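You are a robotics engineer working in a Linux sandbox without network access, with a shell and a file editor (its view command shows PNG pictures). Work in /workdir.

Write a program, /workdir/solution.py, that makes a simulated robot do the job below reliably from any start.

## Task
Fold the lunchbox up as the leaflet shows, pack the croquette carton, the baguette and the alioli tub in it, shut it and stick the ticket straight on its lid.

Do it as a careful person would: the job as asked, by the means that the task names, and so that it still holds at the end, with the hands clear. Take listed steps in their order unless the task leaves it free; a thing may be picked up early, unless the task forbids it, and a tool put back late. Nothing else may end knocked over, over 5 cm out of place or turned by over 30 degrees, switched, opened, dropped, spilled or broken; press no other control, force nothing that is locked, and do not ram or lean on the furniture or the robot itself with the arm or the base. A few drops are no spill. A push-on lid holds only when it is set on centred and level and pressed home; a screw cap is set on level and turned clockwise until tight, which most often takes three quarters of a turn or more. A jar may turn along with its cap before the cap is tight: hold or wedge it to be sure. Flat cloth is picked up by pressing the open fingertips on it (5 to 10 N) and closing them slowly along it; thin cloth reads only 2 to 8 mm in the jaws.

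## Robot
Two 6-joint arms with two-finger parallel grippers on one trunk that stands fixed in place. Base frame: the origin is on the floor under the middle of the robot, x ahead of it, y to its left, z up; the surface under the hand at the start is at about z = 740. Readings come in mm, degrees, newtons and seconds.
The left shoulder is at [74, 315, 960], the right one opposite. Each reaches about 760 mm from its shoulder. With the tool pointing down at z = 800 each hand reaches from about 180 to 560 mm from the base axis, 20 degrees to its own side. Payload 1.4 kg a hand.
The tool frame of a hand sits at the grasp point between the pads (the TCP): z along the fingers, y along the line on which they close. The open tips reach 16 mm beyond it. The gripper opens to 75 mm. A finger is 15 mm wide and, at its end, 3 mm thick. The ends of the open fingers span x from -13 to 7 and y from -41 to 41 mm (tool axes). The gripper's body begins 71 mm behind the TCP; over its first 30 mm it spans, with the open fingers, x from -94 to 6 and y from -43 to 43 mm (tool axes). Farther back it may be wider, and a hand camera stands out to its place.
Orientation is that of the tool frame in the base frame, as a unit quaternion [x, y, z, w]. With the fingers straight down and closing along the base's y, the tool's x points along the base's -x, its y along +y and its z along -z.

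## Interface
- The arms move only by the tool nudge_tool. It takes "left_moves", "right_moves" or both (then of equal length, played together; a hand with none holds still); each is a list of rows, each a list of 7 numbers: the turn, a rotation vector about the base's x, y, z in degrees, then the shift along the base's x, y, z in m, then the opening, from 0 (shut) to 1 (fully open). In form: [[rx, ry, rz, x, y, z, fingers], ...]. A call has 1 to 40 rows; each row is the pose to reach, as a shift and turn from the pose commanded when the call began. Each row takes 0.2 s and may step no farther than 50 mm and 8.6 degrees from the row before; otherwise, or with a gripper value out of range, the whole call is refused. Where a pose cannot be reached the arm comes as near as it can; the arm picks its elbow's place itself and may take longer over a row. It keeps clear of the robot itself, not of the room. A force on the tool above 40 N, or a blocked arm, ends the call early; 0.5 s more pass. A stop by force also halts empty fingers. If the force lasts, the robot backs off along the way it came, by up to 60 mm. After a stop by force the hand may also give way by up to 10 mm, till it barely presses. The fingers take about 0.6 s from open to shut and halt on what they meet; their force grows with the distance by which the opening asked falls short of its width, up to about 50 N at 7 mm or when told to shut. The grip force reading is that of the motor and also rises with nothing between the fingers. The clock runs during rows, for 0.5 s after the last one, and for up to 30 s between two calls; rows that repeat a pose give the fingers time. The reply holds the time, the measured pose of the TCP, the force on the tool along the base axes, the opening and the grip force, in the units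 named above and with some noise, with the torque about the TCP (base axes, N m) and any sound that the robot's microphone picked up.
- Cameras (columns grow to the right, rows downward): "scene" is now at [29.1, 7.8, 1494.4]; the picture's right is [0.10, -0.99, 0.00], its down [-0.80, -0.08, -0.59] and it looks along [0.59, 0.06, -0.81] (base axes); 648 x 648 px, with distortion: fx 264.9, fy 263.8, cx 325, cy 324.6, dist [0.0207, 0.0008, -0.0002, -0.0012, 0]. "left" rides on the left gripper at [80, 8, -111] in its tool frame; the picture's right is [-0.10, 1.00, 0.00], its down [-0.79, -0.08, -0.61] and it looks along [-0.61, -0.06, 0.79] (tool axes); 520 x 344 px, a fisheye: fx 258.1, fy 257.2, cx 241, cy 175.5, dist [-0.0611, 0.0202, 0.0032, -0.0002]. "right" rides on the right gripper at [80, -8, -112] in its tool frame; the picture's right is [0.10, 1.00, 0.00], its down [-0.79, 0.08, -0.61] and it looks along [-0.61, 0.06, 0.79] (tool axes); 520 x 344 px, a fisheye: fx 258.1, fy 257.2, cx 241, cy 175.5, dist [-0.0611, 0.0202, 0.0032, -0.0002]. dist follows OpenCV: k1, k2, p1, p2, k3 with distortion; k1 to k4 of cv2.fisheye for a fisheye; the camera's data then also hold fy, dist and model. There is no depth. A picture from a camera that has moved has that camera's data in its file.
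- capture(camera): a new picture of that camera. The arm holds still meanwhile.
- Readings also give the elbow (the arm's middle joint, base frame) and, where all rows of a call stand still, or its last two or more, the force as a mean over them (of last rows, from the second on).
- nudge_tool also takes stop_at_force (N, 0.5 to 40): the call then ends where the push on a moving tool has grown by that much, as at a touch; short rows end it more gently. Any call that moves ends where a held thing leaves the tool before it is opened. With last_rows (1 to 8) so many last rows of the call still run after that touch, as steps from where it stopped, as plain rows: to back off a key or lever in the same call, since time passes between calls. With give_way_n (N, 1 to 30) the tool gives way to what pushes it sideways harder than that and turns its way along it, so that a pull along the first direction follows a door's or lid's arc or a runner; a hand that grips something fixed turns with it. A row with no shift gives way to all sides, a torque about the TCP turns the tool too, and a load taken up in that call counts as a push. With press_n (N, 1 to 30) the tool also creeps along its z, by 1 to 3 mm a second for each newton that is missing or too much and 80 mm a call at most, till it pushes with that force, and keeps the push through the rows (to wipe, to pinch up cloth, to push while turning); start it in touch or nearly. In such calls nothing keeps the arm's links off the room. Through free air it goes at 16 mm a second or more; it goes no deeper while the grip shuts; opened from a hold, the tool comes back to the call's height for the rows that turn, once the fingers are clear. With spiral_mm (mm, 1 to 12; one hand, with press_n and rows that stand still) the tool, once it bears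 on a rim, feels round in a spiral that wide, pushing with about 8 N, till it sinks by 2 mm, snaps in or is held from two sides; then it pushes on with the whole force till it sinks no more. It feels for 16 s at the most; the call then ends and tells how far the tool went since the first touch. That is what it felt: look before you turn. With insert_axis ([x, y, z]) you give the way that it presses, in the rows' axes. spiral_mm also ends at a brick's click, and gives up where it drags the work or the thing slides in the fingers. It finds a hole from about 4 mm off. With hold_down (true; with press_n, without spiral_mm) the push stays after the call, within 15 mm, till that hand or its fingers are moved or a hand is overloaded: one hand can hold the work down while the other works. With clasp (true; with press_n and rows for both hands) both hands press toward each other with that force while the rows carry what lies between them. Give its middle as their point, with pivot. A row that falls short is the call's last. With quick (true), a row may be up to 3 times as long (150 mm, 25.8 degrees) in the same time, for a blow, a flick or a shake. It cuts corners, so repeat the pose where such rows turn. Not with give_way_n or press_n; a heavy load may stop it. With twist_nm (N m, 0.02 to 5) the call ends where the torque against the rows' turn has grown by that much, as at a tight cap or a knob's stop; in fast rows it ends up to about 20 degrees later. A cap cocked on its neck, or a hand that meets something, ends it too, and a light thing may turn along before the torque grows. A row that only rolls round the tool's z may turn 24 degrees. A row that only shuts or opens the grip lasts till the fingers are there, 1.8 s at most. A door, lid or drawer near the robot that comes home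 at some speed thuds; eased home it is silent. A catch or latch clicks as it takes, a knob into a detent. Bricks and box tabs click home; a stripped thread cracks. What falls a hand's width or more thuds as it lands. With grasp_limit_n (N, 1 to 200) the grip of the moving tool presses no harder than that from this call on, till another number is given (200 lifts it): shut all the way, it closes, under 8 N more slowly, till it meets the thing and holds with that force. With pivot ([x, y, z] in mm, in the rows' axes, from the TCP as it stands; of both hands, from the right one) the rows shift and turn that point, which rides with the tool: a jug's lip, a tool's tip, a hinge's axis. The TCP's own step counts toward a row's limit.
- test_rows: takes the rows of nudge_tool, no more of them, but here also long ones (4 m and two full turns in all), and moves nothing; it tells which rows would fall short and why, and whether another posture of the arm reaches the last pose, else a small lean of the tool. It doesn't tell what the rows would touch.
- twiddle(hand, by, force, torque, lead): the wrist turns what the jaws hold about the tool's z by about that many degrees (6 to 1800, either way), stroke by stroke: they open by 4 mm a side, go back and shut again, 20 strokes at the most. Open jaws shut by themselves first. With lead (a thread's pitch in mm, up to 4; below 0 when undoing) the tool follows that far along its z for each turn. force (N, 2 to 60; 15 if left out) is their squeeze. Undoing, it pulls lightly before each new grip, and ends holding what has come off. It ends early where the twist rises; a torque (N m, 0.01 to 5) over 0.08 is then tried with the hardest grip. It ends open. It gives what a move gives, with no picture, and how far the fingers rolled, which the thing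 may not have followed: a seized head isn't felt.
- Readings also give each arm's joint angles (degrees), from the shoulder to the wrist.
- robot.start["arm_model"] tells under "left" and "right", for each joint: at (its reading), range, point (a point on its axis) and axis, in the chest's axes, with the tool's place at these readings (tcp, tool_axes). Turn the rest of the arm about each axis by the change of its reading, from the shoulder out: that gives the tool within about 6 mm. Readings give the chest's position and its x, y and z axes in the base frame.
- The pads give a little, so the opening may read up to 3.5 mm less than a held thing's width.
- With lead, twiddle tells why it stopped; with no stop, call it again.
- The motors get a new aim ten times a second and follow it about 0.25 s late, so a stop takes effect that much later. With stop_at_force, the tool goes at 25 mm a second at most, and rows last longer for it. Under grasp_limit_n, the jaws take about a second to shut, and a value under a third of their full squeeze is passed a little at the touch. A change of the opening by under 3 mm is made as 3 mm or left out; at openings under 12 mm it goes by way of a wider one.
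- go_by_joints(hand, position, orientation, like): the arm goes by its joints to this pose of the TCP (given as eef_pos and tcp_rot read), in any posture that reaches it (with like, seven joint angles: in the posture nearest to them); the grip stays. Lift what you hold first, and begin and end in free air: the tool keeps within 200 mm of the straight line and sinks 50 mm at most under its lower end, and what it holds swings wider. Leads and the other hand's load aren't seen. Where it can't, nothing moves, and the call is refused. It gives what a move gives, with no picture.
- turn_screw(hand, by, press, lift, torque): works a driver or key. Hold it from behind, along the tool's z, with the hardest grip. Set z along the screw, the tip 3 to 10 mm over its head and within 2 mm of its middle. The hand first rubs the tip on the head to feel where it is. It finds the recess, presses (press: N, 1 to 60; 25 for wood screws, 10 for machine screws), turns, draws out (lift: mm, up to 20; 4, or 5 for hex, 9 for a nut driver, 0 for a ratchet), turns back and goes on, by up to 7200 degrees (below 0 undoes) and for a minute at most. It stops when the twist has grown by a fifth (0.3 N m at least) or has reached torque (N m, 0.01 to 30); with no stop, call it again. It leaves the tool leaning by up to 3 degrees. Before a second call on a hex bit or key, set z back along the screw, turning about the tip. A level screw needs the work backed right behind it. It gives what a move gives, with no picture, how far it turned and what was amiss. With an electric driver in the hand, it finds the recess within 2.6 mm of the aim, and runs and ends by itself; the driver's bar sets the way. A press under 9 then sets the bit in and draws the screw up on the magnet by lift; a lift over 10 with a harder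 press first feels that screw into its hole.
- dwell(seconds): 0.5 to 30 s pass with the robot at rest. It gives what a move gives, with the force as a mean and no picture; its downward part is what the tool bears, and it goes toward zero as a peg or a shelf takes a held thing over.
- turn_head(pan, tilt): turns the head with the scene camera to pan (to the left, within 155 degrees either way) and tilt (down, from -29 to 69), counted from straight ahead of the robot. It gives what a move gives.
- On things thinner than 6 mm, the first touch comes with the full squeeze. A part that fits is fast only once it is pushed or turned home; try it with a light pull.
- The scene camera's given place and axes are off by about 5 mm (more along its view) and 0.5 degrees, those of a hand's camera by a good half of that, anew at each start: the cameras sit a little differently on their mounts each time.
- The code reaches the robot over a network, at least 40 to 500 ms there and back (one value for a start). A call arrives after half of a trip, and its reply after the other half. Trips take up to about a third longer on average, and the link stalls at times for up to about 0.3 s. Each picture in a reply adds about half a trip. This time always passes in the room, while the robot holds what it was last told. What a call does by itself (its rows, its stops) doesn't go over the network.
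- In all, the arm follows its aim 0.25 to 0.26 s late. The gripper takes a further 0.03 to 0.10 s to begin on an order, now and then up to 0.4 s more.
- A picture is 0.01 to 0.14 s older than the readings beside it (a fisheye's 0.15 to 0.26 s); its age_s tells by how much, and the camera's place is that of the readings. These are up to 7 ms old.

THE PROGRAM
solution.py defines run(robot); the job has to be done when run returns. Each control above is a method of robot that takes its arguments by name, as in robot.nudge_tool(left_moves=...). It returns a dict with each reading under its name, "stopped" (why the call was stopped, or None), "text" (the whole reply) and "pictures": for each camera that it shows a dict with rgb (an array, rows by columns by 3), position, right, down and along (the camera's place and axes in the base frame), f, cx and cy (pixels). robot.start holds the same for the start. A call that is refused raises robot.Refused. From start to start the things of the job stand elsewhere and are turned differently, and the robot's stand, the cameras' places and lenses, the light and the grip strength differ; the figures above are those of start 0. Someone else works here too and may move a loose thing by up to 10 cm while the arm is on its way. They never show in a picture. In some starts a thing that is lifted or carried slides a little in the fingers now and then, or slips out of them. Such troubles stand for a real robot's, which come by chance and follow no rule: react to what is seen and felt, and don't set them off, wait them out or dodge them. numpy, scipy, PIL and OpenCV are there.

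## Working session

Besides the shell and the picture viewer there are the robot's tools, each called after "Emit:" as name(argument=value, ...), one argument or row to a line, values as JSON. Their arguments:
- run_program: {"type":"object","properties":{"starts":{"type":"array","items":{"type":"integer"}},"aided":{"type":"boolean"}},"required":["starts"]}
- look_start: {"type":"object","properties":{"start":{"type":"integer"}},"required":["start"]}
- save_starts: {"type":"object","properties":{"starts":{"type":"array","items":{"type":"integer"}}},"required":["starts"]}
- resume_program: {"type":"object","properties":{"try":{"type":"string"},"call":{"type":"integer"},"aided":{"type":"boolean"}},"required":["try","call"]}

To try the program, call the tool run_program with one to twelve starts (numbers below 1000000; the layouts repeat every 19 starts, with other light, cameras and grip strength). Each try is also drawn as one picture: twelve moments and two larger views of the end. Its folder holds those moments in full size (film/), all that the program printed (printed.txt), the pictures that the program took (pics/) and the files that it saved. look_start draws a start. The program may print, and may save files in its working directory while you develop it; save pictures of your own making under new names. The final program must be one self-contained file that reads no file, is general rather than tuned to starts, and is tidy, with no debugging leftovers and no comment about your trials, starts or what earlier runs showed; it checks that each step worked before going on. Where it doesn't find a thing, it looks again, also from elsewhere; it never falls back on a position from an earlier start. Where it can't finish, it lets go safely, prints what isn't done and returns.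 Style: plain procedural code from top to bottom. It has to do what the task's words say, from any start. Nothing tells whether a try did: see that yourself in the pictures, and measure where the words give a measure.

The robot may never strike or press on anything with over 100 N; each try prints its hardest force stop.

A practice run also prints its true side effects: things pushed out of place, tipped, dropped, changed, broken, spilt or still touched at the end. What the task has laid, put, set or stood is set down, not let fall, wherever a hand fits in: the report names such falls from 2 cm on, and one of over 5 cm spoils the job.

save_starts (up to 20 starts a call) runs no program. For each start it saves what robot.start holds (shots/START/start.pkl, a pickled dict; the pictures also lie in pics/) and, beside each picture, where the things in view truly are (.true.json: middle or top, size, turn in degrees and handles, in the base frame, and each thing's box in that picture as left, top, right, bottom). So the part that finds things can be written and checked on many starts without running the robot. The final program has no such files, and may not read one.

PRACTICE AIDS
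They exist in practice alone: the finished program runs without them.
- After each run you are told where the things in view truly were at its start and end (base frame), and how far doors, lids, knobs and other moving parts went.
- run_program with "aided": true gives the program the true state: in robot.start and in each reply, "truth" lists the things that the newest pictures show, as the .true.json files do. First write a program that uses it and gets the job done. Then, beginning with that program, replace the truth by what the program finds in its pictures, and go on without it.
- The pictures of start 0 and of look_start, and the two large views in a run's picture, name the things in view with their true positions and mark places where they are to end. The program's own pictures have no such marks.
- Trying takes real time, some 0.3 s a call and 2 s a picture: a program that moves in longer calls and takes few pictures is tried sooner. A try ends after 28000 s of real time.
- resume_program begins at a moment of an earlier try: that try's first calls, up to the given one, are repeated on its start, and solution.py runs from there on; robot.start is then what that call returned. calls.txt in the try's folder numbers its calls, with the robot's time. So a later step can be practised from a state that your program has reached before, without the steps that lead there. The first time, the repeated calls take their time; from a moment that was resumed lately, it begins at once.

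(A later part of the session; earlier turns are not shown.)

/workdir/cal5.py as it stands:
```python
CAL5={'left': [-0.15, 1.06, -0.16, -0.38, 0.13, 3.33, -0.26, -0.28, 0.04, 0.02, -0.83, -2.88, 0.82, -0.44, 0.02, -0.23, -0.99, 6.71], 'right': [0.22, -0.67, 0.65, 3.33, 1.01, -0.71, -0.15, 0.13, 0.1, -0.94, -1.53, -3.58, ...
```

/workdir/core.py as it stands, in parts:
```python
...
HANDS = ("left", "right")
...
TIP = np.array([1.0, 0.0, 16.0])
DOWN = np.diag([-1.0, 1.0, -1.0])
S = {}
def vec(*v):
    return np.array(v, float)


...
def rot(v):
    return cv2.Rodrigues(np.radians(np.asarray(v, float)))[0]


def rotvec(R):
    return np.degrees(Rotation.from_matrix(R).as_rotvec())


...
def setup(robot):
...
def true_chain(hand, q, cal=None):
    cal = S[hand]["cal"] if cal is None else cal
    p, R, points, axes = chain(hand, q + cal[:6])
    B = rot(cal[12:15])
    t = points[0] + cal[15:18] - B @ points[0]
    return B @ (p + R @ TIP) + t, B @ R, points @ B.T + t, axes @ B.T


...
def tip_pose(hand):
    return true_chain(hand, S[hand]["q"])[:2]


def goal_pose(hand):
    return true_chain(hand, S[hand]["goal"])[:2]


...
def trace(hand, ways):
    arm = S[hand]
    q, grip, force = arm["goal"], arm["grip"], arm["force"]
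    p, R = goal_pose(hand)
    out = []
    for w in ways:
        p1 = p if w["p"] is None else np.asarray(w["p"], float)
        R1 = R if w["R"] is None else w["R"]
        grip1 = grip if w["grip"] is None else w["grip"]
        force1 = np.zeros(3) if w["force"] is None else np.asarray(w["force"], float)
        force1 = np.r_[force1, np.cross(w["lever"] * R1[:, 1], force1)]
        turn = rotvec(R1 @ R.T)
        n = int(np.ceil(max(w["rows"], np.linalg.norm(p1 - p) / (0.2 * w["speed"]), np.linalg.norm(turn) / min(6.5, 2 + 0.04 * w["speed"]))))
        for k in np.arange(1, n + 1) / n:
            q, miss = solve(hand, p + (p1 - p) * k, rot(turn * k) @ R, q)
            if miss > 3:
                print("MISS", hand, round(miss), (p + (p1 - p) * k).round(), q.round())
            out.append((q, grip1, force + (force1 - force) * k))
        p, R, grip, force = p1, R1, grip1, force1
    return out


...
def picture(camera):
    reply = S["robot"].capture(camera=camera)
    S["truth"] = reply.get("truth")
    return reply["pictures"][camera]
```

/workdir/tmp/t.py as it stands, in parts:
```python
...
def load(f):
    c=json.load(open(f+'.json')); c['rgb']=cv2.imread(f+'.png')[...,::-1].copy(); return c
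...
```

View /workdir/tmp/a.png

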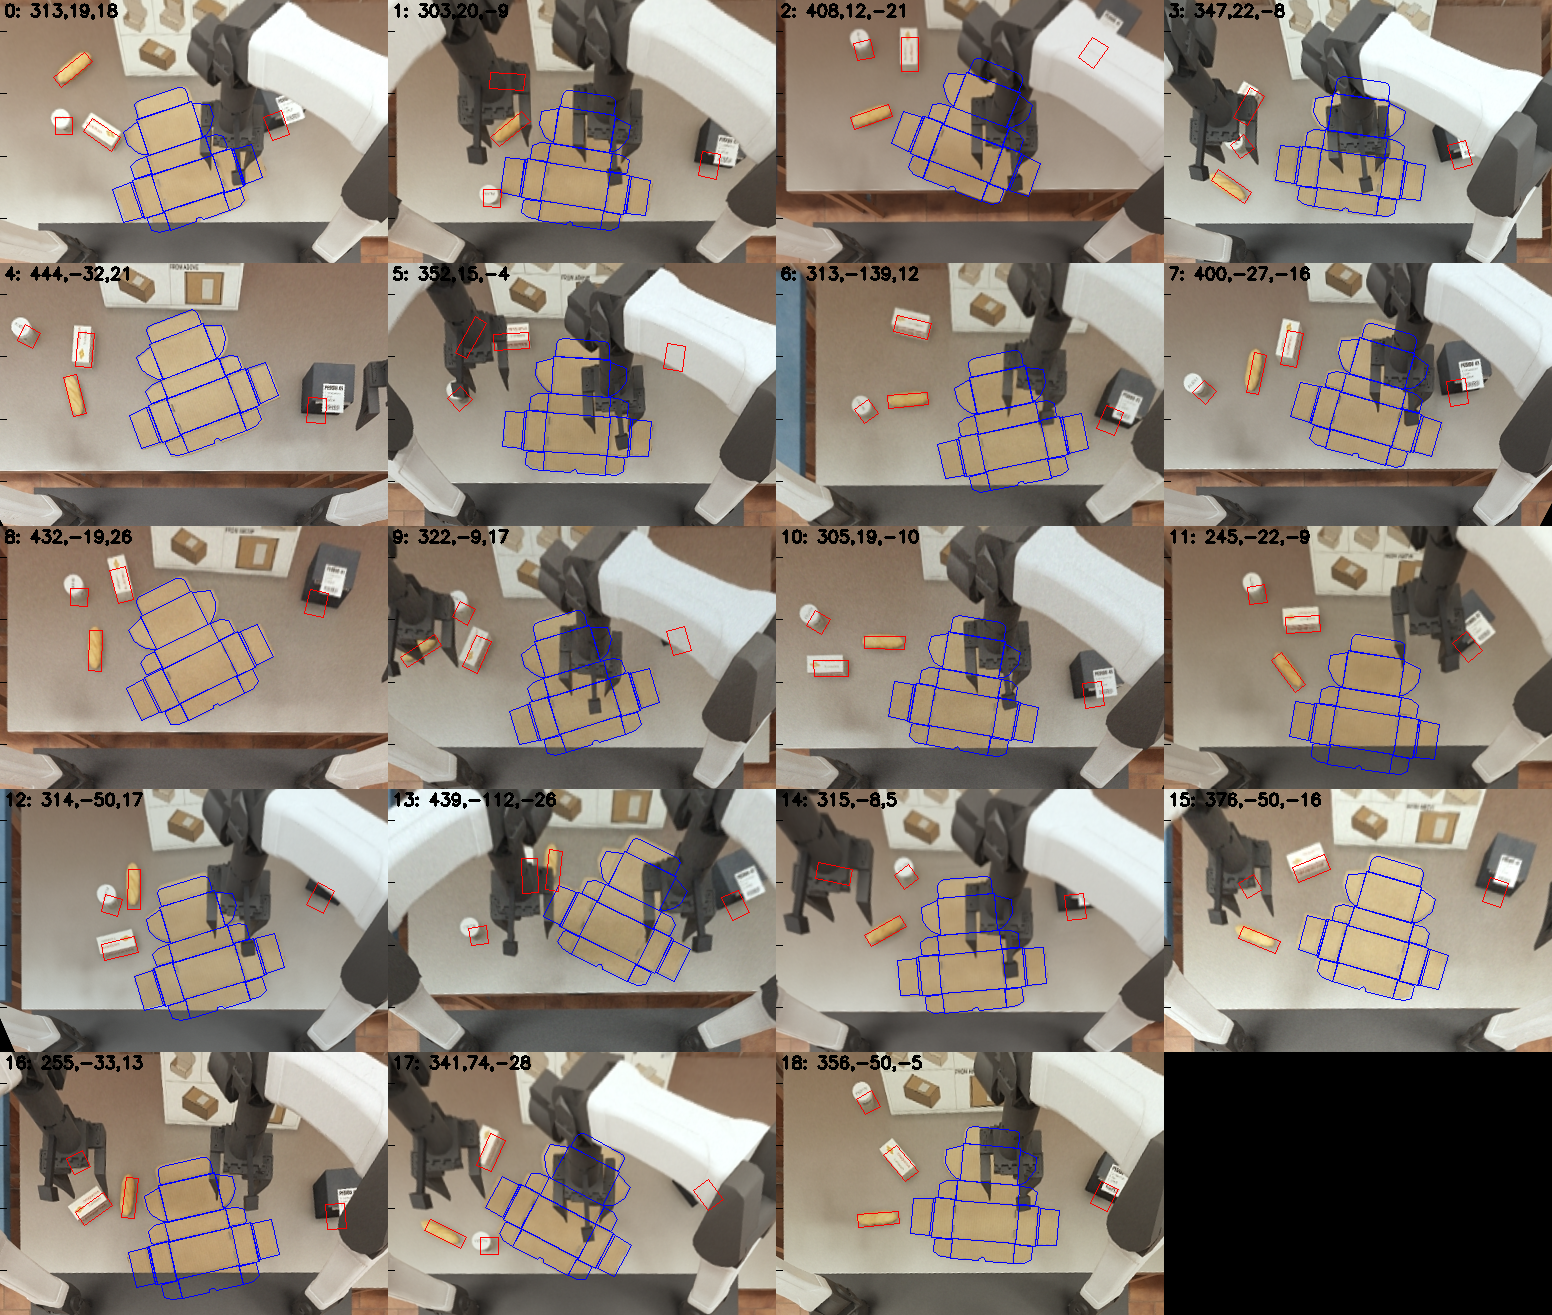

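```bash
cd /workdir && for r in runs/*; do echo $r $(ls $r/pics/*.png | wc -l); done; python3 - <<'E'
import json,glob
T={}
for f in glob.glob('shots/15/pics/*.true.json'):
    for t in json.load(open(f))['things']: T[t['name']]=t
for n,t in T.items():
    if any(k in n for k in ('lid','tuck','back wall','ticket')): print({k:v for k,v in t.items() if k!='box'})
import pickle
d=pickle.load(open('shots/5/start.pkl','rb')); print(d.keys()); print(d['arm_model']['right'])
E
python3 tmp/sheet.py 4 rl 0 12 4
```

```text
runs/002_start4 3
runs/003_start4 10
runs/004_start16 21
runs/005_start5 36
runs/006_start5 3
runs/007_start5 3
runs/008_start5 11
runs/009_start5 11
runs/010_start5 19
runs/011_start5 15
runs/012_start5 13
runs/013_start5 27
{'name': 'ticket', 'centre': [568.0, -440.0, 815.0], 'size': [60.0, 80.0, 0.0], 'yaw': -108.0, 'tilt': 0, 'foot_top_z': [815.0, 816.0]}
dict_keys(['stopped', 'text', 'time', 'left_eef_pos', 'left_tcp_rot', 'left_contact_force', 'left_moment', 'left_finger_gap', 'left_grasp_force', 'left_joint angles', 'left_elbow', 'right_eef_pos', 'right_tcp_rot', 'right_contact_force', 'right_moment', 'right_finger_gap', 'right_grasp_force', 'right_joint angles', 'right_elbow', 'chest position', 'chest axes', 'head pan, tilt', 'pictures', 'arm_model'])
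{'at': [44.7, 17.38, 0.0, 90.18, 72.27, 90.26, 43.9], 'range': [[-148.0, 173.0], [-88.0, 118.0], [0.0, 0.0], [2.0, 175.0], [-88.0, 88.0], [2.0, 178.0], [-118.0, 118.0]], 'point': [[60.0, -300.0, -40.9], [74.2, -285.9, 0.0], [74.2, -285.9, 0.0], [130.3, -230.4, 251.9], [309.2, -53.4, 235.2], [337.4, -25.5, 161.3], [309.5, -53.3, 125.9]], 'axis': [[0.0, 0.0, 1.0], [-0.7034, 0.7108, 0.0], [0.0, 0.0, 0.0], [-0.7034, 0.7108, 0.0], [-0.7034, 0.7108, 0.0], [-0.7108, -0.7034, -0.0029], [0.0052, -0.0012, -1.0]], 'slides': [False, False, False, False, False, False, False], 'tcp': [266.2, -54.1, -5.3], 'tool_axes': [[-0.9999, -0.014, -0.0052], [-0.014, 0.9999, -0.0013], [0.0052, -0.0012, -1.0]]}
18 pics
```

View /workdir/tmp/a.png

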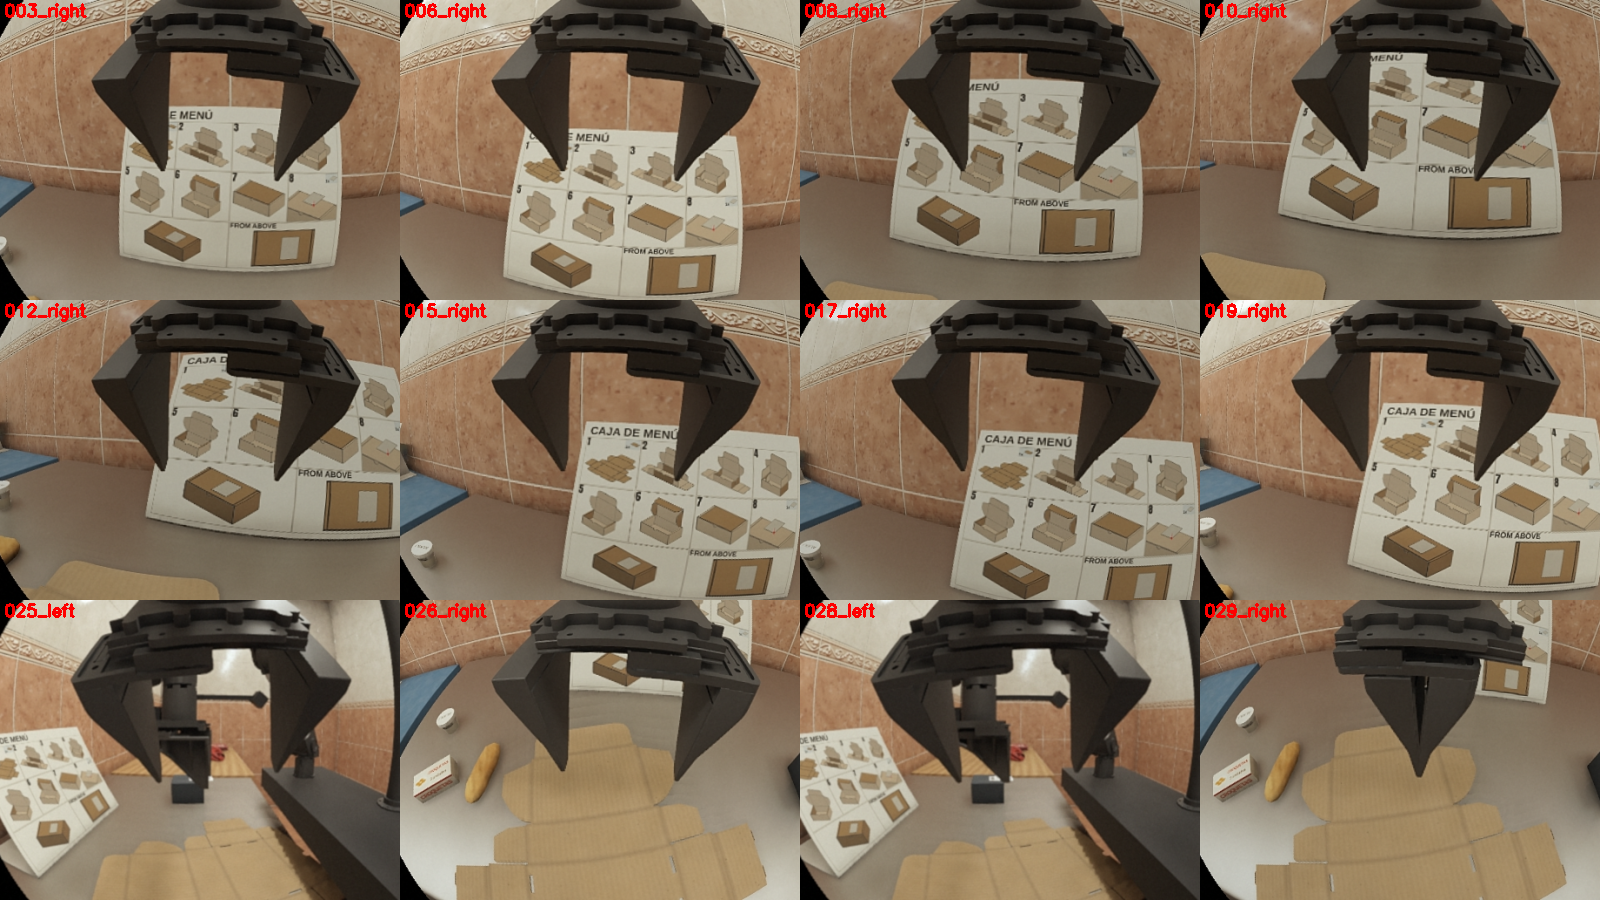

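```bash
cd /workdir && ls runs/004_start16/pics/*.png | tail -12; python3 - <<'E'
import cv2,numpy as np,glob
p='runs/004_start16/pics/'
def g(n,x0,y0,x1,y1,k,gam=1):
    im=cv2.imread(p+n+'.png')[::-1,::-1][y0:y1,x0:x1]
    im=(255*(im/255.)**gam).astype(np.uint8)
    return cv2.resize(im,None,fx=k,fy=k,interpolation=cv2.INTER_CUBIC)
fs=sorted(glob.glob(p+'*left.png'))[1:]
ims=[g(f.split('/')[-1][:-4],170,50,370,250,2.5,0.55) for f in fs][-3:]
top=np.hstack(ims)
a=g('019_right',190,110,490,340,2.5); b=g('006_right',130,110,430,340,2.5)
cv2.imwrite('tmp/a.png',np.vstack([top,np.hstack([a,b])]))
E
```

```text
runs/004_start16/pics/017_right.png
runs/004_start16/pics/019_right.png
runs/004_start16/pics/025_left.png
runs/004_start16/pics/026_right.png
runs/004_start16/pics/028_left.png
runs/004_start16/pics/029_right.png
runs/004_start16/pics/032_left.png
runs/004_start16/pics/033_right.png
runs/004_start16/pics/035_left.png
runs/004_start16/pics/036_right.png
runs/004_start16/pics/039_left.png
runs/004_start16/pics/040_right.png
```

View /workdir/tmp/a.png

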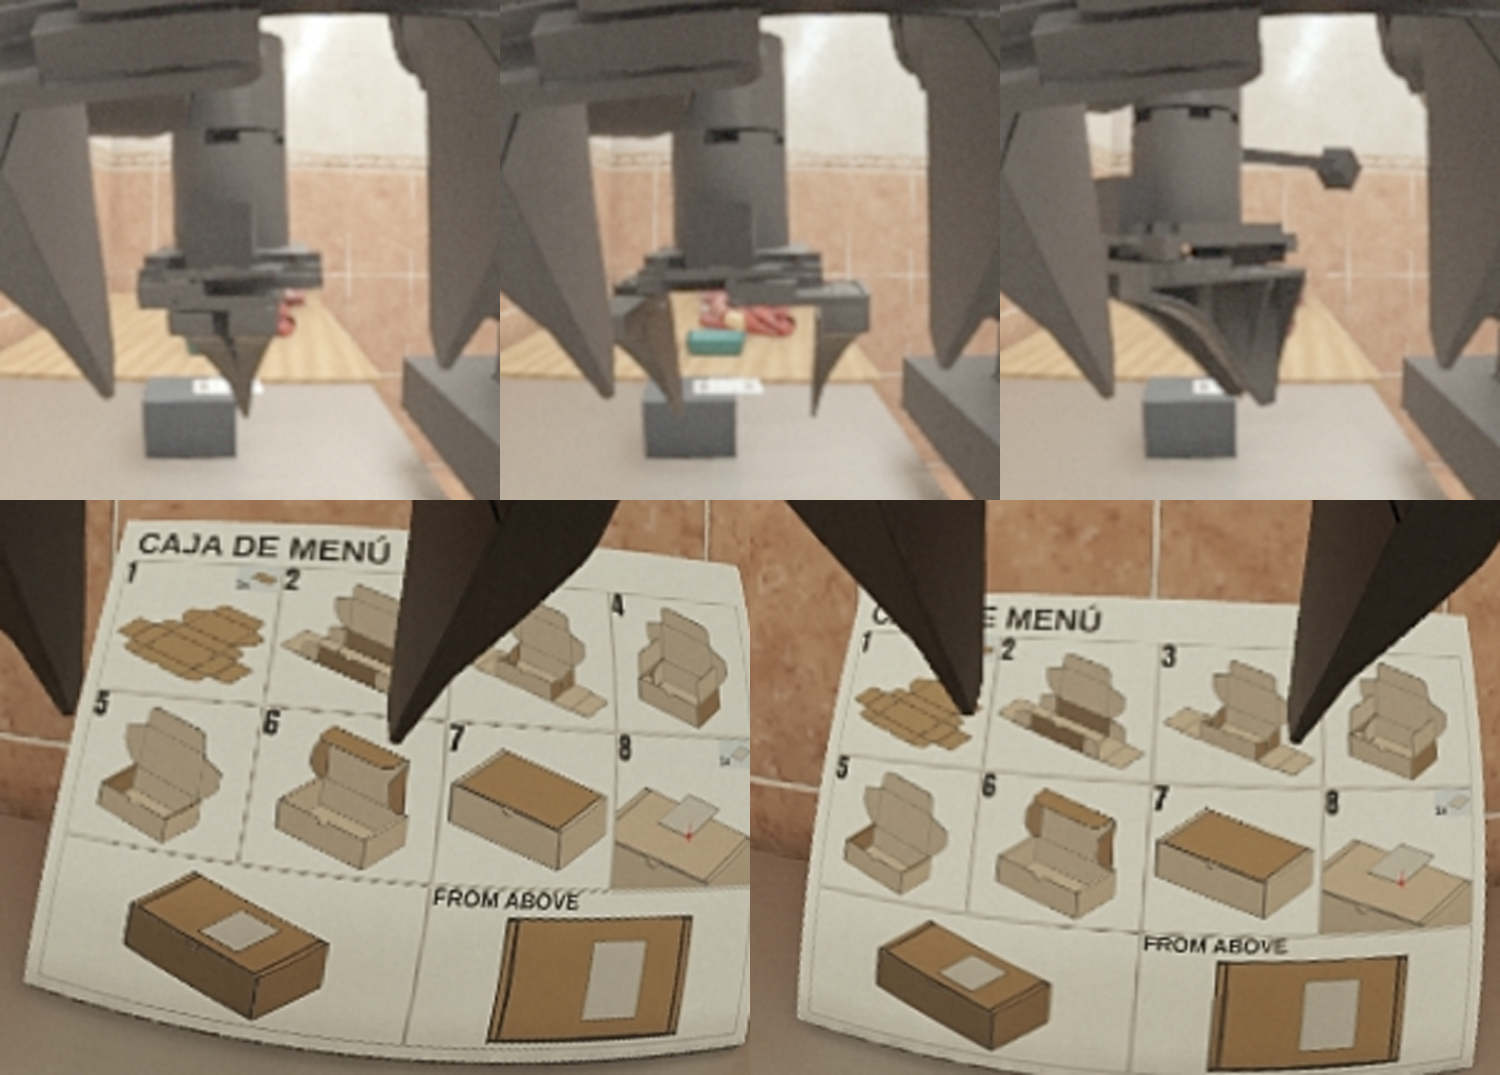

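```bash
cd /workdir && head -5 runs/013_start5/calls.txt | cut -c1-200; tail -2 runs/013_start5/calls.txt | cut -c1-200
cat > model.py <<'E'


TABLE = 740.0
PANELS = {}


def add_panel(name, parent, hinge, axis, outline):
    PANELS[name] = dict(parent=parent, hinge=vec(*hinge, 1.5), axis=vec(*axis, 0), outline=np.array([(u, v, 1.5) for u, v in outline]))


def mirrored(half):
    return [(u, -v) for u, v in half[::-1]]


def both_halves(half):
    return half + mirrored(half)


add_panel("base", None, (0, 0), (1, 0), both_halves([(-61.5, 103.2), (61.5, 103.2)]))
add_panel("front", "base", (-61.5, 0), (0, 1), both_halves([(-113.5, 0.01), (-116.5, 7.5), (-124.5, 11), (-124.5, 99.8), (-61.5, 99.8)]))
add_panel("back", "base", (61.5, 0), (0, -1), both_halves([(61.5, 99.8), (124.5, 99.8)]))
add_panel("lid", "back", (124.5, 0), (0, -1), both_halves([(124.5, 91.7), (244.5, 91.7)]))
add_panel("tuck", "lid", (244.5, 0), (0, -1), both_halves([(244.5, 86), (281, 86), (291, 83.3), (298.3, 76), (301, 66)]))
for side, hand in ((1, "left"), (-1, "right")):
    for name, parent, hinge, outline in (
            ("front ear", "front", 99.8, [(-123.5, 99.8), (-121.5, 134), (-108, 156.5), (-69, 156.5), (-65, 152.5), (-65, 99.8)]),
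            ("back ear", "back", 99.8, [(65, 99.8), (65, 152.5), (69, 156.5), (108, 156.5), (121.5, 134), (123.5, 99.8)]),
            ("outer", "base", 103.2, [(-63, 103.2), (-63, 166.3), (63, 166.3), (63, 103.2)]),
            ("top", hand + " outer", 166.3, [(-60, 166.3), (-60, 173.1), (60, 173.1), (60, 166.3)]),
            ("inner", hand + " top", 173.1, [(-59, 173.1), (-56.5, 234.3), (56.5, 234.3), (59, 173.1)]),
            ("wing", "lid", 91.7, [(127, 91.7), (131, 105), (141, 119), (157, 132), (179, 144.7), (220, 144.7), (238, 91.7)])):
        add_panel(hand + " " + name, parent, (0, side * hinge), (side, 0), outline if side > 0 else mirrored(outline))


def panel_frames(folds):
    frames = {"base": (np.eye(3), np.zeros(3))}
    for name, panel in PANELS.items():
        if panel["parent"]:
            R0, t0 = frames[panel["parent"]]
            R = rot(panel["axis"] * folds.get(name, 0.0))
            frames[name] = (R0 @ R, t0 + R0 @ (panel["hinge"] - R @ panel["hinge"]))
    return frames


def at(u, v, z):
    return S["box"][0] + S["box"][1] @ vec(u, v, z)


def along(*direction):
    return S["box"][1] @ vec(*direction)


def held(camera, swing=0.0, tilt=0.0):
    """The tool over the box: camera toward that azimuth, swung toward the camera, tilted toward a finger."""
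    return S["box"][1] @ rot([0, 0, camera - 180]) @ rot([tilt, 0, 0]) @ rot([0, -swing, 0]) @ DOWN
E
cat > dry.py <<'E'
# offline check of reach and clearances: exec after core.py+model.py+steps
import pickle,types
A=np.array; np.set_printoptions(precision=1,suppress=True,linewidth=200)
def hand_points(gap,hand):
    P=[];L=[]
    for sg in (1,-1):
        for k in np.linspace(0,1,16):
            z=16-74*k; x0=-3-77*k; th=3+21*k
            for x in np.linspace(x0,6,2+int(8*k)):
                for y in (0,th): P.append((x,sg*(gap/2+y),z)); L.append('tip' if k<0.15 else 'finger')
    w=max(45,gap/2+25)
    for z in (-58,-85):
        for x in np.linspace(-94,6,11):
            for y in np.linspace(-w,w,11):
                if z==-58 and abs(y)<gap/2: P.append((x,y,-70))
                else: P.append((x,y,z))
                L.append('rail')
    for z in np.arange(-85,-230,-15):
        for a in np.radians(np.arange(0,360,30)): P.append((-44+32*np.cos(a),32*np.sin(a),z)); L.append('wrist')
    cy=8 if hand=='left' else -8
    for x in np.arange(-10,75,8): P.append((x,cy,-120)); L.append('stalk')
    for d in np.r_[np.eye(3),-np.eye(3),A([[a,b,c] for a in(1,-1) for b in(1,-1) for c in (1,-1)])/1.73]: P.append(A([88,cy,-118])+17*d); L.append('cam')
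    return A(P)-TIP,A(L)
def slab_dist(P,poly):
    a=poly[:,:2]; b=np.roll(a,-1,0); X=P[:,None,:2]-a; E=b-a
    t=np.clip((X*E).sum(2)/(E*E).sum(1),0,1); d=np.linalg.norm(X-t[...,None]*E,axis=2).min(1)
    c=((a[:,1]>P[:,None,1])!=(b[:,1]>P[:,None,1]))&(X[...,0]<E[:,0]*X[...,1]/np.where(E[:,1]==0,1e-9,E[:,1]))
    d=np.where(c.sum(1)%2==1,0,d)
    return np.hypot(d,np.maximum(abs(P[:,2]-1.5)-1.5,0))
REPORT={}; QR={}
def note(key,d,info):
    if d<REPORT.get(key,(1e9,))[0]: REPORT[key]=(d,info)
def world_points(h,q,grip):
    p,R,pts,_=true_chain(h,q); P,L=hand_points(grip*75,h); W=P@R.T+p
    return W,L,pts
def check_row(state,folds,moving):
    C={h:world_points(h,*state[h]) for h in HANDS}; F=panel_frames(folds)
    for h in moving:
        W,L,pts=C[h]; Bx=(W-S['box'][0])@S['box'][1]; tip=(true_chain(h,state[h][0])[0]-S['box'][0])@S['box'][1]
        q=state[h][0]; lo,hi=QR.get(h,(q,q)); QR[h]=(np.minimum(lo,q),np.maximum(hi,q))
        d=np.hypot(np.maximum(W[:,0]-160,0),np.maximum(np.maximum(790-W[:,2],W[:,2]-865),0)); i=d.argmin(); note((h,'PLATE'),d[i]-15,(L[i],tip.round()))
        m=L!='tip'; i=np.where(m)[0][W[m,2].argmin()]; note((h,'table'),W[i,2]-740+5,(L[i],tip.round()))
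    for h in HANDS:
        W,L,pts=C[h]; Bx=(W-S['box'][0])@S['box'][1]; tip=(true_chain(h,state[h][0])[0]-S['box'][0])@S['box'][1]; m=L!='tip'
        for n,P in PANELS.items():
            R,t=F[n]; d=slab_dist((Bx[m]-t)@R,P['outline']); i=d.argmin(); note((h,n),d[i],(L[m][i],tip.round()))
    from scipy.spatial import cKDTree
    def more(h):
        W,L,pts=C[h]; return W
    d,i=cKDTree(C['left'][0]).query(C['right'][0]); j=d.argmin(); note(('both','HANDS'),d[j]-25,(C['right'][1][j],C['left'][1][i[j]]))
    a=np.linspace(C['left'][2][2],C['left'][2][3],6); b=np.linspace(C['right'][2][2],C['right'][2][3],6)
    a=np.r_[a,C['left'][2][4:]]; b=np.r_[b,C['right'][2][4:]]
    note(('both','ARMS'),np.linalg.norm(a[:,None]-b,axis=2).min()-100,'')
_way=way
def way(*a,**k):
    w=_way(*a,**k); w['folds']=dict(S['folds']); return w
def move(left=None,right=None,**opt):
    rows={}
    for h,ws in zip(HANDS,(left,right)):
        if not ws: continue
        rows[h]=[]; prev=dict(S['shown'])
        for w in ws:
            st=trace(h,[w])
            for k,s in enumerate(st):
                f={n:prev.get(n,0)+(w['folds'].get(n,0)-prev.get(n,0))*(k+1)/len(st) for n in w['folds']}
                rows[h].append((s[0],s[1],f))
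            S[h].update(goal=st[-1][0],q=st[-1][0],grip=st[-1][1],force=st[-1][2]); prev=w['folds']
    n=max(len(r) for r in rows.values()); S['t']+=0.2*n+0.9
    for i in range(n):
        st={h:(rows[h][min(i,len(rows[h])-1)][:2] if h in rows else (S[h]['q'],S[h]['grip'])) for h in HANDS}
        f=max(rows.values(),key=len)[i][2]
        check_row(st,f,rows)
    S['shown']=f
    for h in HANDS: S['last'][h+'_finger_gap']=max(S[h]['grip']*75,S.get('drygap',0))
    return True
def settle(*a,**k): S['t']+=1.5
def report(tag,lim=8):
    print('==',tag,'t=%.0f'%S['t'],' '.join(f"{h[0]}:{QR[h][0].round().astype(int)}..{QR[h][1].round().astype(int)}" for h in QR))
    for k,(d,i) in REPORT.items():
        if d<lim: print('    ',k[0],k[1],'%.0f'%d,*i)
    REPORT.clear(); QR.clear()
def angles(*a,**k): return {}
def show(*a,**k): pass
def dry_setup(x,y,yaw,start=5):
    setup(types.SimpleNamespace(start=pickle.load(open(f'shots/{start}/start.pkl','rb'))))
    S.update(box=(vec(x,y,740),rot([0,0,yaw])),folds={},shown={},t=0,dry=True)
E
cat > steps.py <<'E'


SIDE = {"left": 1, "right": -1}
OTHER = {"left": "right", "right": "left"}


def go(hand, *ways, **options):
    return move(**{hand: list(ways)}, **options)


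def park_way(hand):
    return way(vec(300, SIDE[hand] * 330, 960), rot([0, 0, 0]) @ rot([0, -10, 0]) @ DOWN, speed=220)


def pinch_up(hand, inner, outward, reach, camera, top, swing=0.0):
    """Presses one finger on the card and one beside the flap, squeezes the flap's edge and tips the hand."""
    outward = along(*outward, 0)
    sign = np.sign(outward @ held(camera)[:, 1])

    def pose(tilt, gap):
        R = held(camera, swing, sign * tilt)
        return at(*inner, 3 + 4 * np.sin(np.radians(swing))) + sign * gap / 2 * R[:, 1], R

    p, R = pose(-1.5, 75)
    go(hand, way(p + [0, 0, 110], R, 1, speed=220), way(p + [0, 0, 12], speed=100))
    settle(hand)
    go(hand, way(p, speed=15), way(force=[0, 0, -20], rows=4))
    show("down", hand)
    go(hand, way(pose(-1.5, reach)[0], grip=0, force=[0, 0, -20], rows=6), grasp_limit_n=12)
    show("shut", hand)
    gap = reach if S.get("dry") else S["last"][hand + "_finger_gap"] + 2
    if S.get("dry"):
        S[hand]["grip"] = gap / 75
    tilts = np.r_[np.arange(-0.5, 4, 1), np.arange(5, 12, 2), np.arange(14, top + 0.1, 3)]
    go(hand, *[way(*pose(t, gap - 6 * (max(t, 0) / 50) ** 2), force=vec(0, 0, -20) - 2 * outward, lever=-sign * gap / 2) for t in tilts])
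    show("tilted", hand)
    angles("tilted", (hand,))
    p, R = pose(top, 75)
    go(hand, way(p, R, grip=1, force=[0, 0, -8], lever=-sign * 37, rows=4), way(p + [0, 0, 25], rows=2),
       way(p + [0, 0, 110], pose(10, 75)[1]), grasp_limit_n=200)
    angles("free", (hand,))


def anchor(hand, u, v, R, press=20):
    p = at(u, v, 3)
    go(hand, way(p + [0, 0, 130], R, 0, speed=220), way(p + [0, 0, 12], speed=100))
    settle(hand, tolerance=2, tries=2)
    go(hand, way(p, speed=15), way(force=[0, 0, -press], rows=3))
    show("anchor", hand)


def lift(hand, height=150):
    p = goal_pose(hand)[0]
    go(hand, way(p + [0, 0, 15], speed=50), way(vec(p[0], p[1], TABLE + height)))


def behind_back(angle, distance, v, offset=7.0):
    S["folds"]["back"] = angle
    a = np.radians(angle)
    return at(61.5 + distance * np.cos(a) + offset * np.sin(a), v, 1.5 + distance * np.sin(a) - offset * np.cos(a))


def raise_back():
    anchor("right", -38, -45, held(270, 0, -25))
    R = held(180, 0, -48)
    rest = S["folds"]["back"]
    under = behind_back(rest, 150, 0, 25)
    go("left", way(under + along(0, 175, 90), R, 0, speed=220), way(under + along(0, 175, 8)), way(under + along(0, 125, 0), speed=80))
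    angles("under", ("left",))
    go("left", *[way(behind_back(a, d, v), speed=80) for a, d, v in ((rest + 8, 150, 118), (45, 140, 116), (60, 130, 114), (75, 115, 110), (86, 100, 105), (88, 75, 95), (90, 54, 88))])
    angles("90", ("left",))
    for top in (100, 110, 120, 130):
        go("left", *[way(behind_back(a, 54, 88), speed=60) for a in np.linspace(top - 30, top, 4)], way(rows=2))
        angles("over", ("left",))
        go("left", way(behind_back(top - 20, 54, 88), speed=60), way(behind_back(top - 45, 54, 88), speed=60))
        if angles("rest", ("left",)).get("back", 0) > 86:
            break
    S["folds"]["back"] = 90
    p = goal_pose("left")[0]
    go("left", way(p + along(10, 90, 50)), way(p + along(10, 150, 150)))


def step_front_pinch():
    pinch_up("right", (-54, -45), (-1, 0), 70, 270, 38)
    S["folds"]["front"] = 14


def step_side_pinches():
    for hand in ("right", "left"):
        s = SIDE[hand]
        go(OTHER[hand], park_way(OTHER[hand]))
        pinch_up(hand, (0, s * 165), (0, s), 69, 180, 47)
        S["folds"][hand + " inner"] = 22


def step_back_pinch():
    go("left", park_way("left"))
    pinch_up("right", (52, -115), (1, 0), 70, 270, 47)
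    S["folds"]["back"] = 20


STEPS = [step_front_pinch, step_side_pinches, step_back_pinch, raise_back]
E
cat > tmp/d.py <<'E'
import sys
for f in ('core.py','model.py','steps.py','dry.py'): exec(open(f).read())
dry_setup(*[float(a) for a in sys.argv[1:4]])
first=int(sys.argv[4]) if len(sys.argv)>4 else 0
for i,f in enumerate(STEPS):
    if i<first:
        _c=check_row; check_row=lambda *a:None; f(); check_row=_c
    else: f(); report(f.__name__)
E
python3 tmp/d.py 352 15 -3.7
```

```text
1 3.0 s nudge_tool
2 3.7 s nudge_tool
3 4.5 s nudge_tool
4 5.4 s nudge_tool
5 6.2 s nudge_tool
55 57.1 s capture
56 57.2 s capture
== step_front_pinch t=18 r:[ 44  18  65  34  63 -49]..[ 59  63 106  82  91  39]
     right base 5 finger [-81. -45.  24.]
== step_side_pinches t=58 l:[-7 -7 81 32 89 -7]..[ 35  58 111  73 129  41] r:[ -7  -7  75  29  82 -29]..[ 51  61 117  82 123  52]
     left left outer 2 finger [ -0. 188.  27.]
     right right outer 2 finger [  -0. -188.   27.]
== step_back_pinch t=79 l:[ -7  -7 102  62  89  -7]..[ 15  15 111  66  98  13] r:[ -2  -4  69 -19  89 -54]..[ 47  53 129  68 125  -8]
     right base 2 finger [  75. -115.   28.]
     right right outer 2 finger [  75. -115.   28.]
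MISS left 44 [540. 195. 872.] [-2. 74. 19. 85. 48. -5.]
MISS left 26 [574. 176. 859.] [-1. 77. 19. 80. 42. -3.]
MISS left 4 [574. 176. 777.] [-1. 85. 20. 70. 42. -3.]
== raise_back t=113 r:[ 42  22  93  17 100 -45]..[ 61  38 113  51 113 -27] l:[-11   2  14  11  42 -18]..[ 10  85 115  85  83  13]
     left back 0 finger [78. 88. 53.]
     left lid 2 finger [71. 88. 54.]
     left left back ear 0 finger [68. 88. 56.]
     left left wing 0 finger [211. 125.  29.]
     right lid 4 rail [-38. -45.   3.]
     right tuck 0 wrist [-38. -45.   3.]
```

```bash
cd /workdir && python3 - <<'E'
s=open('steps.py').read()
s=s.replace('''    under = behind_back(rest, 150, 0, 25)
    go("left", way(under + along(0, 175, 90), R, 0, speed=220), way(under + along(0, 175, 8)), way(under + along(0, 125, 0), speed=80))''','''    under = behind_back(rest, 130, 0, 25)
    go("left", way(under + along(-20, 165, 80), held(180, 20, -45), 0, speed=220), way(under + along(0, 165, 8)), way(under + along(0, 125, 0), speed=80))''')
s=s.replace('''way(behind_back(a, d, v), speed=80) for a, d, v in ((rest + 8, 150, 118), (45, 140, 116), (60, 130, 114),''','''way(behind_back(a, d, v), held(180, max(0, 70 - a) * 0.45, -48), speed=80) for a, d, v in ((rest + 8, 130, 118), (45, 130, 116), (60, 125, 114),''')
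s=s.replace('''    R = held(180, 0, -48)
''','')
open('steps.py','w').write(s)
E
cat > dbg.py <<'E'


import pickle, base64
np.set_printoptions(precision=1, suppress=True, linewidth=200)
A=np.array
SHORT={'right front ear':'right front ear','left front ear':'left front ear','right back ear':'right back ear','left back ear':'left back ear','front wall':'front','back wall':'back','right outer wall':'right outer','left outer wall':'left outer','right wall top':'right top','left wall top':'left top','right inner wall':'right inner','left inner wall':'left inner','lid':'lid','tuck flap':'tuck','right lid wing':'right wing','left lid wing':'left wing'}
PIV={'lunchbox front wall':(-61.5,0),'lunchbox back wall':(61.5,0),'lunchbox left outer wall':(0,103.2),'lunchbox right outer wall':(0,-103.2)}
def tb(p): return (p-S['box'][0])@S['box'][1]
def show(tag,*hands):
    for h in hands or HANDS:
        p,R=tip_pose(h); g,Rg=goal_pose(h)
        print(tag,'t=%.0f'%S['last']['time'],h[0],'tip',tb(p),'err',(p-g)@S['box'][1],'rot %.1f'%np.linalg.norm(rotvec(R@Rg.T)),'F',(A(S['last'][h+'_contact_force'])@S['box'][1]).round(),'gap',S['last'][h+'_finger_gap'])
def truth_box(T):
    if 'lunchbox' not in T: return None
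    b=T['lunchbox']; c=A(b['centre'][:2]); yaw=b['yaw']+90
    yaw=(yaw+90)%180-90
    P=[(0,0)]+[PIV[n] for n in PIV if n in T]; Q=[c]+[T[n]['pivot'][:2] for n in PIV if n in T]
    P=A(P,float);Q=A(Q,float)
    f=lambda x:np.r_[(P@rot([0,0,x[2]])[:2,:2].T+x[:2]-Q).ravel(),(x[2]-yaw)*1.0]
    return least_squares(f,np.r_[c,yaw]).x
def angles(tag,cams=('scene',)):
    a={};T={}
    for c in cams:
        picture(c); T.update({t['name']:t for t in S['truth'] or []})
    for t in T.values():
        if 'now' in t: a[SHORT[t['name'][9:]]]=round(t['now'])
    x=truth_box(T); S['T']=T
    print('  ##',tag,'#%d'%S['calls'],x if x is not None else '','tilt %d'%T['lunchbox']['tilt'] if x is not None and T['lunchbox']['tilt'] else '',' '.join(f"{''.join(w[0] for w in k.split()).upper() if ' ' in k else k}={v}" for k,v in sorted(a.items()) if v!=0))
    return a
def relocate(cams=('scene',)):
    a=angles('at',cams); x=truth_box(S['T'])
    if x is not None: S['box']=(vec(x[0],x[1],740),rot([0,0,x[2]]))
    S['folds'].update(a)
class Counting:
    def __init__(s,r): s.r=r; s.start=r.start; s.Refused=r.Refused
    def __getattr__(s,n):
        f=getattr(s.r,n)
        def g(**k):
            S['calls']+=1
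            return f(**k)
        return g
def run(robot):
    S['calls']=0
    if STATE:
        S.update(pickle.loads(base64.b64decode(STATE))); S.update(robot=Counting(robot),last=robot.start)
    else:
        setup(Counting(robot)); S['folds']={}
        for h in HANDS: S[h]['cal']=A(CAL5[h]); S[h]['cal'][17]+=1
    for i in range(FIRST,min(LAST+1,len(STEPS))):
        print('=====',i,STEPS[i].__name__,'call',S['calls'])
        relocate()
        STEPS[i]()
        pickle.dump({k:v for k,v in S.items() if k not in('robot','last','log','truth','T')},open('ckpt_%d.pkl'%(i+1),'wb'))
    relocate()
E
cat > build.py <<'E'
import sys,glob,base64,pickle
# build.py FIRST LAST [RUN]
first,last=int(sys.argv[1]),int(sys.argv[2]); state=''
if first:
    f=glob.glob('runs/%03d_*/ckpt_%d.pkl'%(int(sys.argv[3]),first))[0]; b=open(f,'rb').read(); state=base64.b64encode(b).decode()
    print('resume',f.split('/')[1],'call',pickle.loads(b)['calls'])
s=''.join(open(f).read() for f in ('core.py','model.py','steps.py','cal5.py','dbg.py'))
open('solution.py','w').write(s+f'\nFIRST,LAST,STATE={first},{last},"{state}"\n')
E
python3 - <<'E'
s=open('/workdir/core.py').read()
s=s.replace('''                print("MISS", hand, round(miss), (p + (p1 - p) * k).round(), q.round())
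''','''                print("MISS", hand, round(miss), (p + (p1 - p) * k).round(), q.round())
                if miss > 12 and not S.get("dry"):
                    raise RuntimeError("out of reach")
''')
open('/workdir/core.py','w').write(s)
E
python3 tmp/d.py 352 15 -3.7 3; python3 build.py 0 3
```

```text
MISS left 28 [450. 247. 945.] [-10.  49.  54.  86.  44. -20.]
== raise_back t=112 r:[ 42  22  93  17 100 -45]..[ 61  38 113  51 113 -27] l:[-10  -1  54  13  42 -20]..[ 10  57 109  86  83  21]
     left back 0 finger [78. 88. 53.]
     left lid 2 finger [71. 88. 54.]
     left left back ear 0 finger [78. 88. 53.]
     left left wing 0 finger [192. 125.  22.]
     right lid 4 rail [-38. -45.   3.]
     right tuck 0 wrist [-38. -45.   3.]
```

Emit:
run_program(
  starts=[5],
  aided=true,
)

```text
start 5: the program crashed; ended at 109 s after 73 calls; force stops 0; side effects: menu box is still touched; picture: runs/014_start5/film.png
truly, at the start (base frame, mm): lunchbox middle [352.0, 15.0, 741.0], turned -94.0 degrees; croquette carton middle [649.0, 225.0, 756.0], turned -86.0 degrees; lunchbox inside top [356.0, 14.0, 743.0], turned -94.0 degrees; baguette middle [661.0, 354.0, 755.0], turned 151.0 degrees; alioli tub middle [465.0, 390.0, 762.0], turned 42.0 degrees; ticket middle [598.0, -298.0, 815.0], turned -98.0 degrees; lunchbox left inner wall middle [365.0, 218.0, 741.0], turned to 0.0 degrees (shut 90.0, open 0.0); lunchbox right front ear middle [252.0, -107.0, 741.0], turned to -0.0 degrees (shut 90.0, open 0.0); lunchbox left wall top middle [363.0, 184.0, 741.0], turned to 0.0 degrees (shut 90.0, open 0.0); lunchbox left outer wall middle [361.0, 149.0, 741.0], turned to 0.0 degrees (shut 90.0, open 0.0); lunchbox front wall middle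 [260.0, 21.0, 741.0], turned to 0.0 degrees (shut 90.0, open 0.0); lunchbox right outer wall middle [343.0, -120.0, 741.0], turned to 0.0 degrees (shut 90.0, open 0.0); lunchbox right wall top middle [341.0, -155.0, 741.0], turned to 0.0 degrees (shut 90.0, open 0.0); lunchbox left back ear middle [452.0, 136.0, 741.0], turned to 0.0 degrees (shut 90.0, open 0.0); lunchbox left front ear middle [269.0, 148.0, 741.0], turned to -0.0 degrees (shut 90.0, open 0.0); lunchbox right inner wall middle [339.0, -189.0, 741.0], turned to 0.0 degrees (shut 90.0, open 0.0)
truly, at the end (base frame, mm): lunchbox middle [362.0, 6.0, 741.0], turned -94.0 degrees; croquette carton middle [649.0, 225.0, 756.0], turned -86.0 degrees; lunchbox inside top [366.0, 6.0, 743.0], turned -94.0 degrees; baguette middle [661.0, 354.0, 755.0], turned 151.0 degrees; alioli tub middle [465.0, 390.0, 762.0], turned 42.0 degrees; ticket middle [598.0, -298.0, 815.0], turned -98.0 degrees; lunchbox front wall middle [270.0, 12.0, 748.0], turned to 12.2 degrees (shut 90.0, open 0.0); lunchbox left back ear middle [461.0, 127.0, 743.0], turned to 0.1 degrees (shut 90.0, open 0.0); lunchbox right front ear middle [263.0, -115.0, 748.0], turned to 0.0 degrees (shut 90.0, open 0.0); lunchbox right outer wall middle [353.0, -129.0, 742.0], turned to 0.0 degrees (shut 90.0, open 0.0); lunchbox left outer wall middle [370.0, 141.0, 742.0], turned to 0.0 degrees (shut 90.0, open 0.0); lunchbox left wall top middle [373.0, 175.0, 742.0], turned to 1.1 degrees (shut 90.0, open 0.0); lunchbox back wall middle [455.0, 0.0, 743.0], turned to 2.3 degrees (shut 90.0, open 0.0); lunchbox left lid wing middle [554.0, 108.0, 752.0], turned to 16.5 degrees (shut 90.0, open 0.0); lunchbox right wall top middle [351.0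, -164.0, 742.0], turned to 0.4 degrees (shut 90.0, open 0.0); lunchbox left inner wall middle [375.0, 207.0, 753.0], turned to 21.0 degrees (shut 90.0, open 0.0)
truly, parts that move: lunchbox left inner wall turns from 90 (shut) to 0 (open) degrees: 0 at the start, 0 to 50.7 on the way, 21 at the end; lunchbox right front ear turns from 90 (shut) to 0 (open) degrees: -0 at the start, -0 to -0 on the way, 0 at the end; lunchbox left wall top turns from 90 (shut) to 0 (open) degrees: 0 at the start, 0 to 2.6 on the way, 1.1 at the end; lunchbox left outer wall turns from 90 (shut) to 0 (open) degrees: 0 at the start, -0.1 to 0.2 on the way, 0 at the end; lunchbox front wall turns from 90 (shut) to 0 (open) degrees: 0 at the start, 0 to 12.2 on the way, 12.2 at the end; lunchbox right outer wall turns from 90 (shut) to 0 (open) degrees: 0 at the start, -0.1 to 0.1 on the way, 0 at the end; lunchbox right wall top turns from 90 (shut) to 0 (open) degrees: 0 at the start, 0 to 2.8 on the way, 0.4 at the end; lunchbox left back ear turns from 90 (shut) to 0 (open) degrees: 0 at the start, 0 to 0.1 on the way, 0.1 at the end
rr [-4.7  3.3  0.3] rot 1.0 F [-2.  2. 26.] gap 65.1
tilted t=54 l tip [ -6.  189.2  25.7] err [-6.   3.1  0.1] rot 1.6 F [-4.  5. 22.] gap 60.6
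  ## tilted #33 [357.2  14.   -3.4]  front=12 LI=50 RI=21
  ## free #35 [360.2   7.   -3.4]  front=12 LI=21 LT=1 RI=21
===== 2 step_back_pinch call 35
  ## at #36 [360.2   7.   -3.4]  front=12 LI=21 LT=1 RI=21
down t=69 r tip [  85.2 -114.9   -1.1] err [-4.3  0.1 -3.2] rot 0.9 F [ 2.  1. 22.] gap 74.7
shut t=71 r tip [  82.6 -115.2   -2.1] err [-4.4 -0.2 -4.2] rot 1.3 F [ 5.  1. 23.] gap 71.4
tilted t=76 r tip [  52.9 -117.2    4.3] err [-22.3  -2.2 -23.6] rot 5.8 F [-0.  1. 16.] gap 14.1
  ## tilted #46 [361.7   6.8  -2.7]  back=2 front=12 RI=21
  ## free #48 [361.    6.5  -3.2]  back=2 front=12 LI=21 RI=21
===== 3 raise_back call 48
  ## at #49 [361.    6.5  -3.2]  back=2 front=12 LI=21 RI=21
anchor t=86 r tip [-44.2 -48.4  -0.5] err [-6.2 -3.4 -3.5] rot 1.4 F [-0. -0. 23.] gap 0.0
  ## under #55 [361.    6.5  -3.2]  back=2 front=12 RI=21
  ## 90 #57 [361.6   6.   -3.7]  back=2 front=12 LI=21 LT=1 LW=16
  ## over #59 [361.6   6.   -3.7]  back=2 front=12 LI=21 LT=1 LW=16
  ## rest #61 [361.6   6.   -3.7]  back=2 front=12 LT=1 LW=16 lid=-1
  ## over #63 [361.6   6.   -3.7]  back=2 front=12 LI=21 LT=1
  ## rest #65 [361.6   6.   -3.7]  back=2 front=12 LI=21 LT=1 LW=16
  ## over #67 [361.6   6.   -3.7]  back=2 front=12 LI=21 LT=1
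  ## rest #69 [361.6   6.   -3.7]  back=2 front=12 LI=21 LT=1 LW=16
  ## over #71 [361.6   6.   -3.7]  back=2 front=12 LI=21 LT=1
  ## rest #73 [361.6   6.   -3.7]  back=2 front=12 LI=21 LT=1 LW=16
MISS left 22 [457. 239. 945.] [ -9.  50.  54.  86.  43. -22.]
Traceback (most recent call last):
  File "solution.py", line 436, in run
    STEPS[i]()
    ~~~~~~~~^^
  File "solution.py", line 361, in raise_back
    go("left", way(p + along(10, 90, 50)), way(p + along(10, 150, 150)))
    ~~^^^^^^^^^^^^^^^^^^^^^^^^^^^^^^^^^^^^^^^^^^^^^^^^^^^^^^^^^^^^^^^^^^
  File "solution.py", line 290, in go
    return move(**{hand: list(ways)}, **options)
  File "solution.py", line 200, in move
    steps = {h: trace(h, w) for h, w in zip(HANDS, (left, right)) if w}
                ~~~~~^^^^^^
  File "solution.py", line 176, in trace
    raise RuntimeError("out of reach")
RuntimeError: out of reach
```

```bash
cd /workdir && head -22 runs/014_start5/printed.txt; python3 tmp/sheet.py 14 rl 0 12 4
```

```text
===== 0 step_front_pinch call 0
  ## at #1 [352.1  15.   -3.9]  
down t=8 r tip [-94.6 -48.4  -0.5] err [-3.1 -3.4 -2.5] rot 0.5 F [-1.  0. 23.] gap 74.7
shut t=10 r tip [-92.9 -48.8  -0.8] err [-3.9 -3.8 -2.9] rot 1.0 F [-3.  1. 23.] gap 68.4
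tilted t=14 r tip [-80.  -47.5  18.6] err [ 0.4 -2.5 -5. ] rot 1.2 F [-1. -3. 17.] gap 54.9
  ## tilted #8 [355.   15.   -3.5]  front=12
  ## free #10 [356.2  15.   -3.4]  front=12
===== 1 step_side_pinches call 10
  ## at #11 [356.2  15.   -3.4]  front=12
down t=28 r tip [  -4.6 -204.7    0.9] err [-4.6 -2.3 -1.1] rot 0.9 F [ 1. -0. 24.] gap 74.7
shut t=30 r tip [  -5.  -202.6    0.7] err [-5.  -3.1 -1.4] rot 0.8 F [ 0. -3. 24.] gap 66.9
tilted t=35 r tip [  -4.8 -189.1   25.5] err [-4.8 -2.4 -0.7] rot 1.2 F [-4. -6. 22.] gap 60.9
  ## tilted #21 [356.   12.3  -3.3]  front=12 RI=50 RT=3
  ## free #23 [357.   14.3  -3.3]  front=12 RI=21
down t=48 l tip [ -4.8 204.7   2.8] err [-4.8  2.2  0.8] rot 0.7 F [ 0.  2. 24.] gap 74.7
shut t=49 l tip [ -4.7 202.8   2.4] err [-4.7  3.3  0.3] rot 1.0 F [-2.  2. 26.] gap 65.1
tilted t=54 l tip [ -6.  189.2  25.7] err [-6.   3.1  0.1] rot 1.6 F [-4.  5. 22.] gap 60.6
  ## tilted #33 [357.2  14.   -3.4]  front=12 LI=50 RI=21
  ## free #35 [360.2   7.   -3.4]  front=12 LI=21 LT=1 RI=21
===== 2 step_back_pinch call 35
  ## at #36 [360.2   7.   -3.4]  front=12 LI=21 LT=1 RI=21
down t=69 r tip [  85.2 -114.9   -1.1] err [-4.3  0.1 -3.2] rot 0.9 F [ 2.  1. 22.] gap 74.7
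18 pics
```

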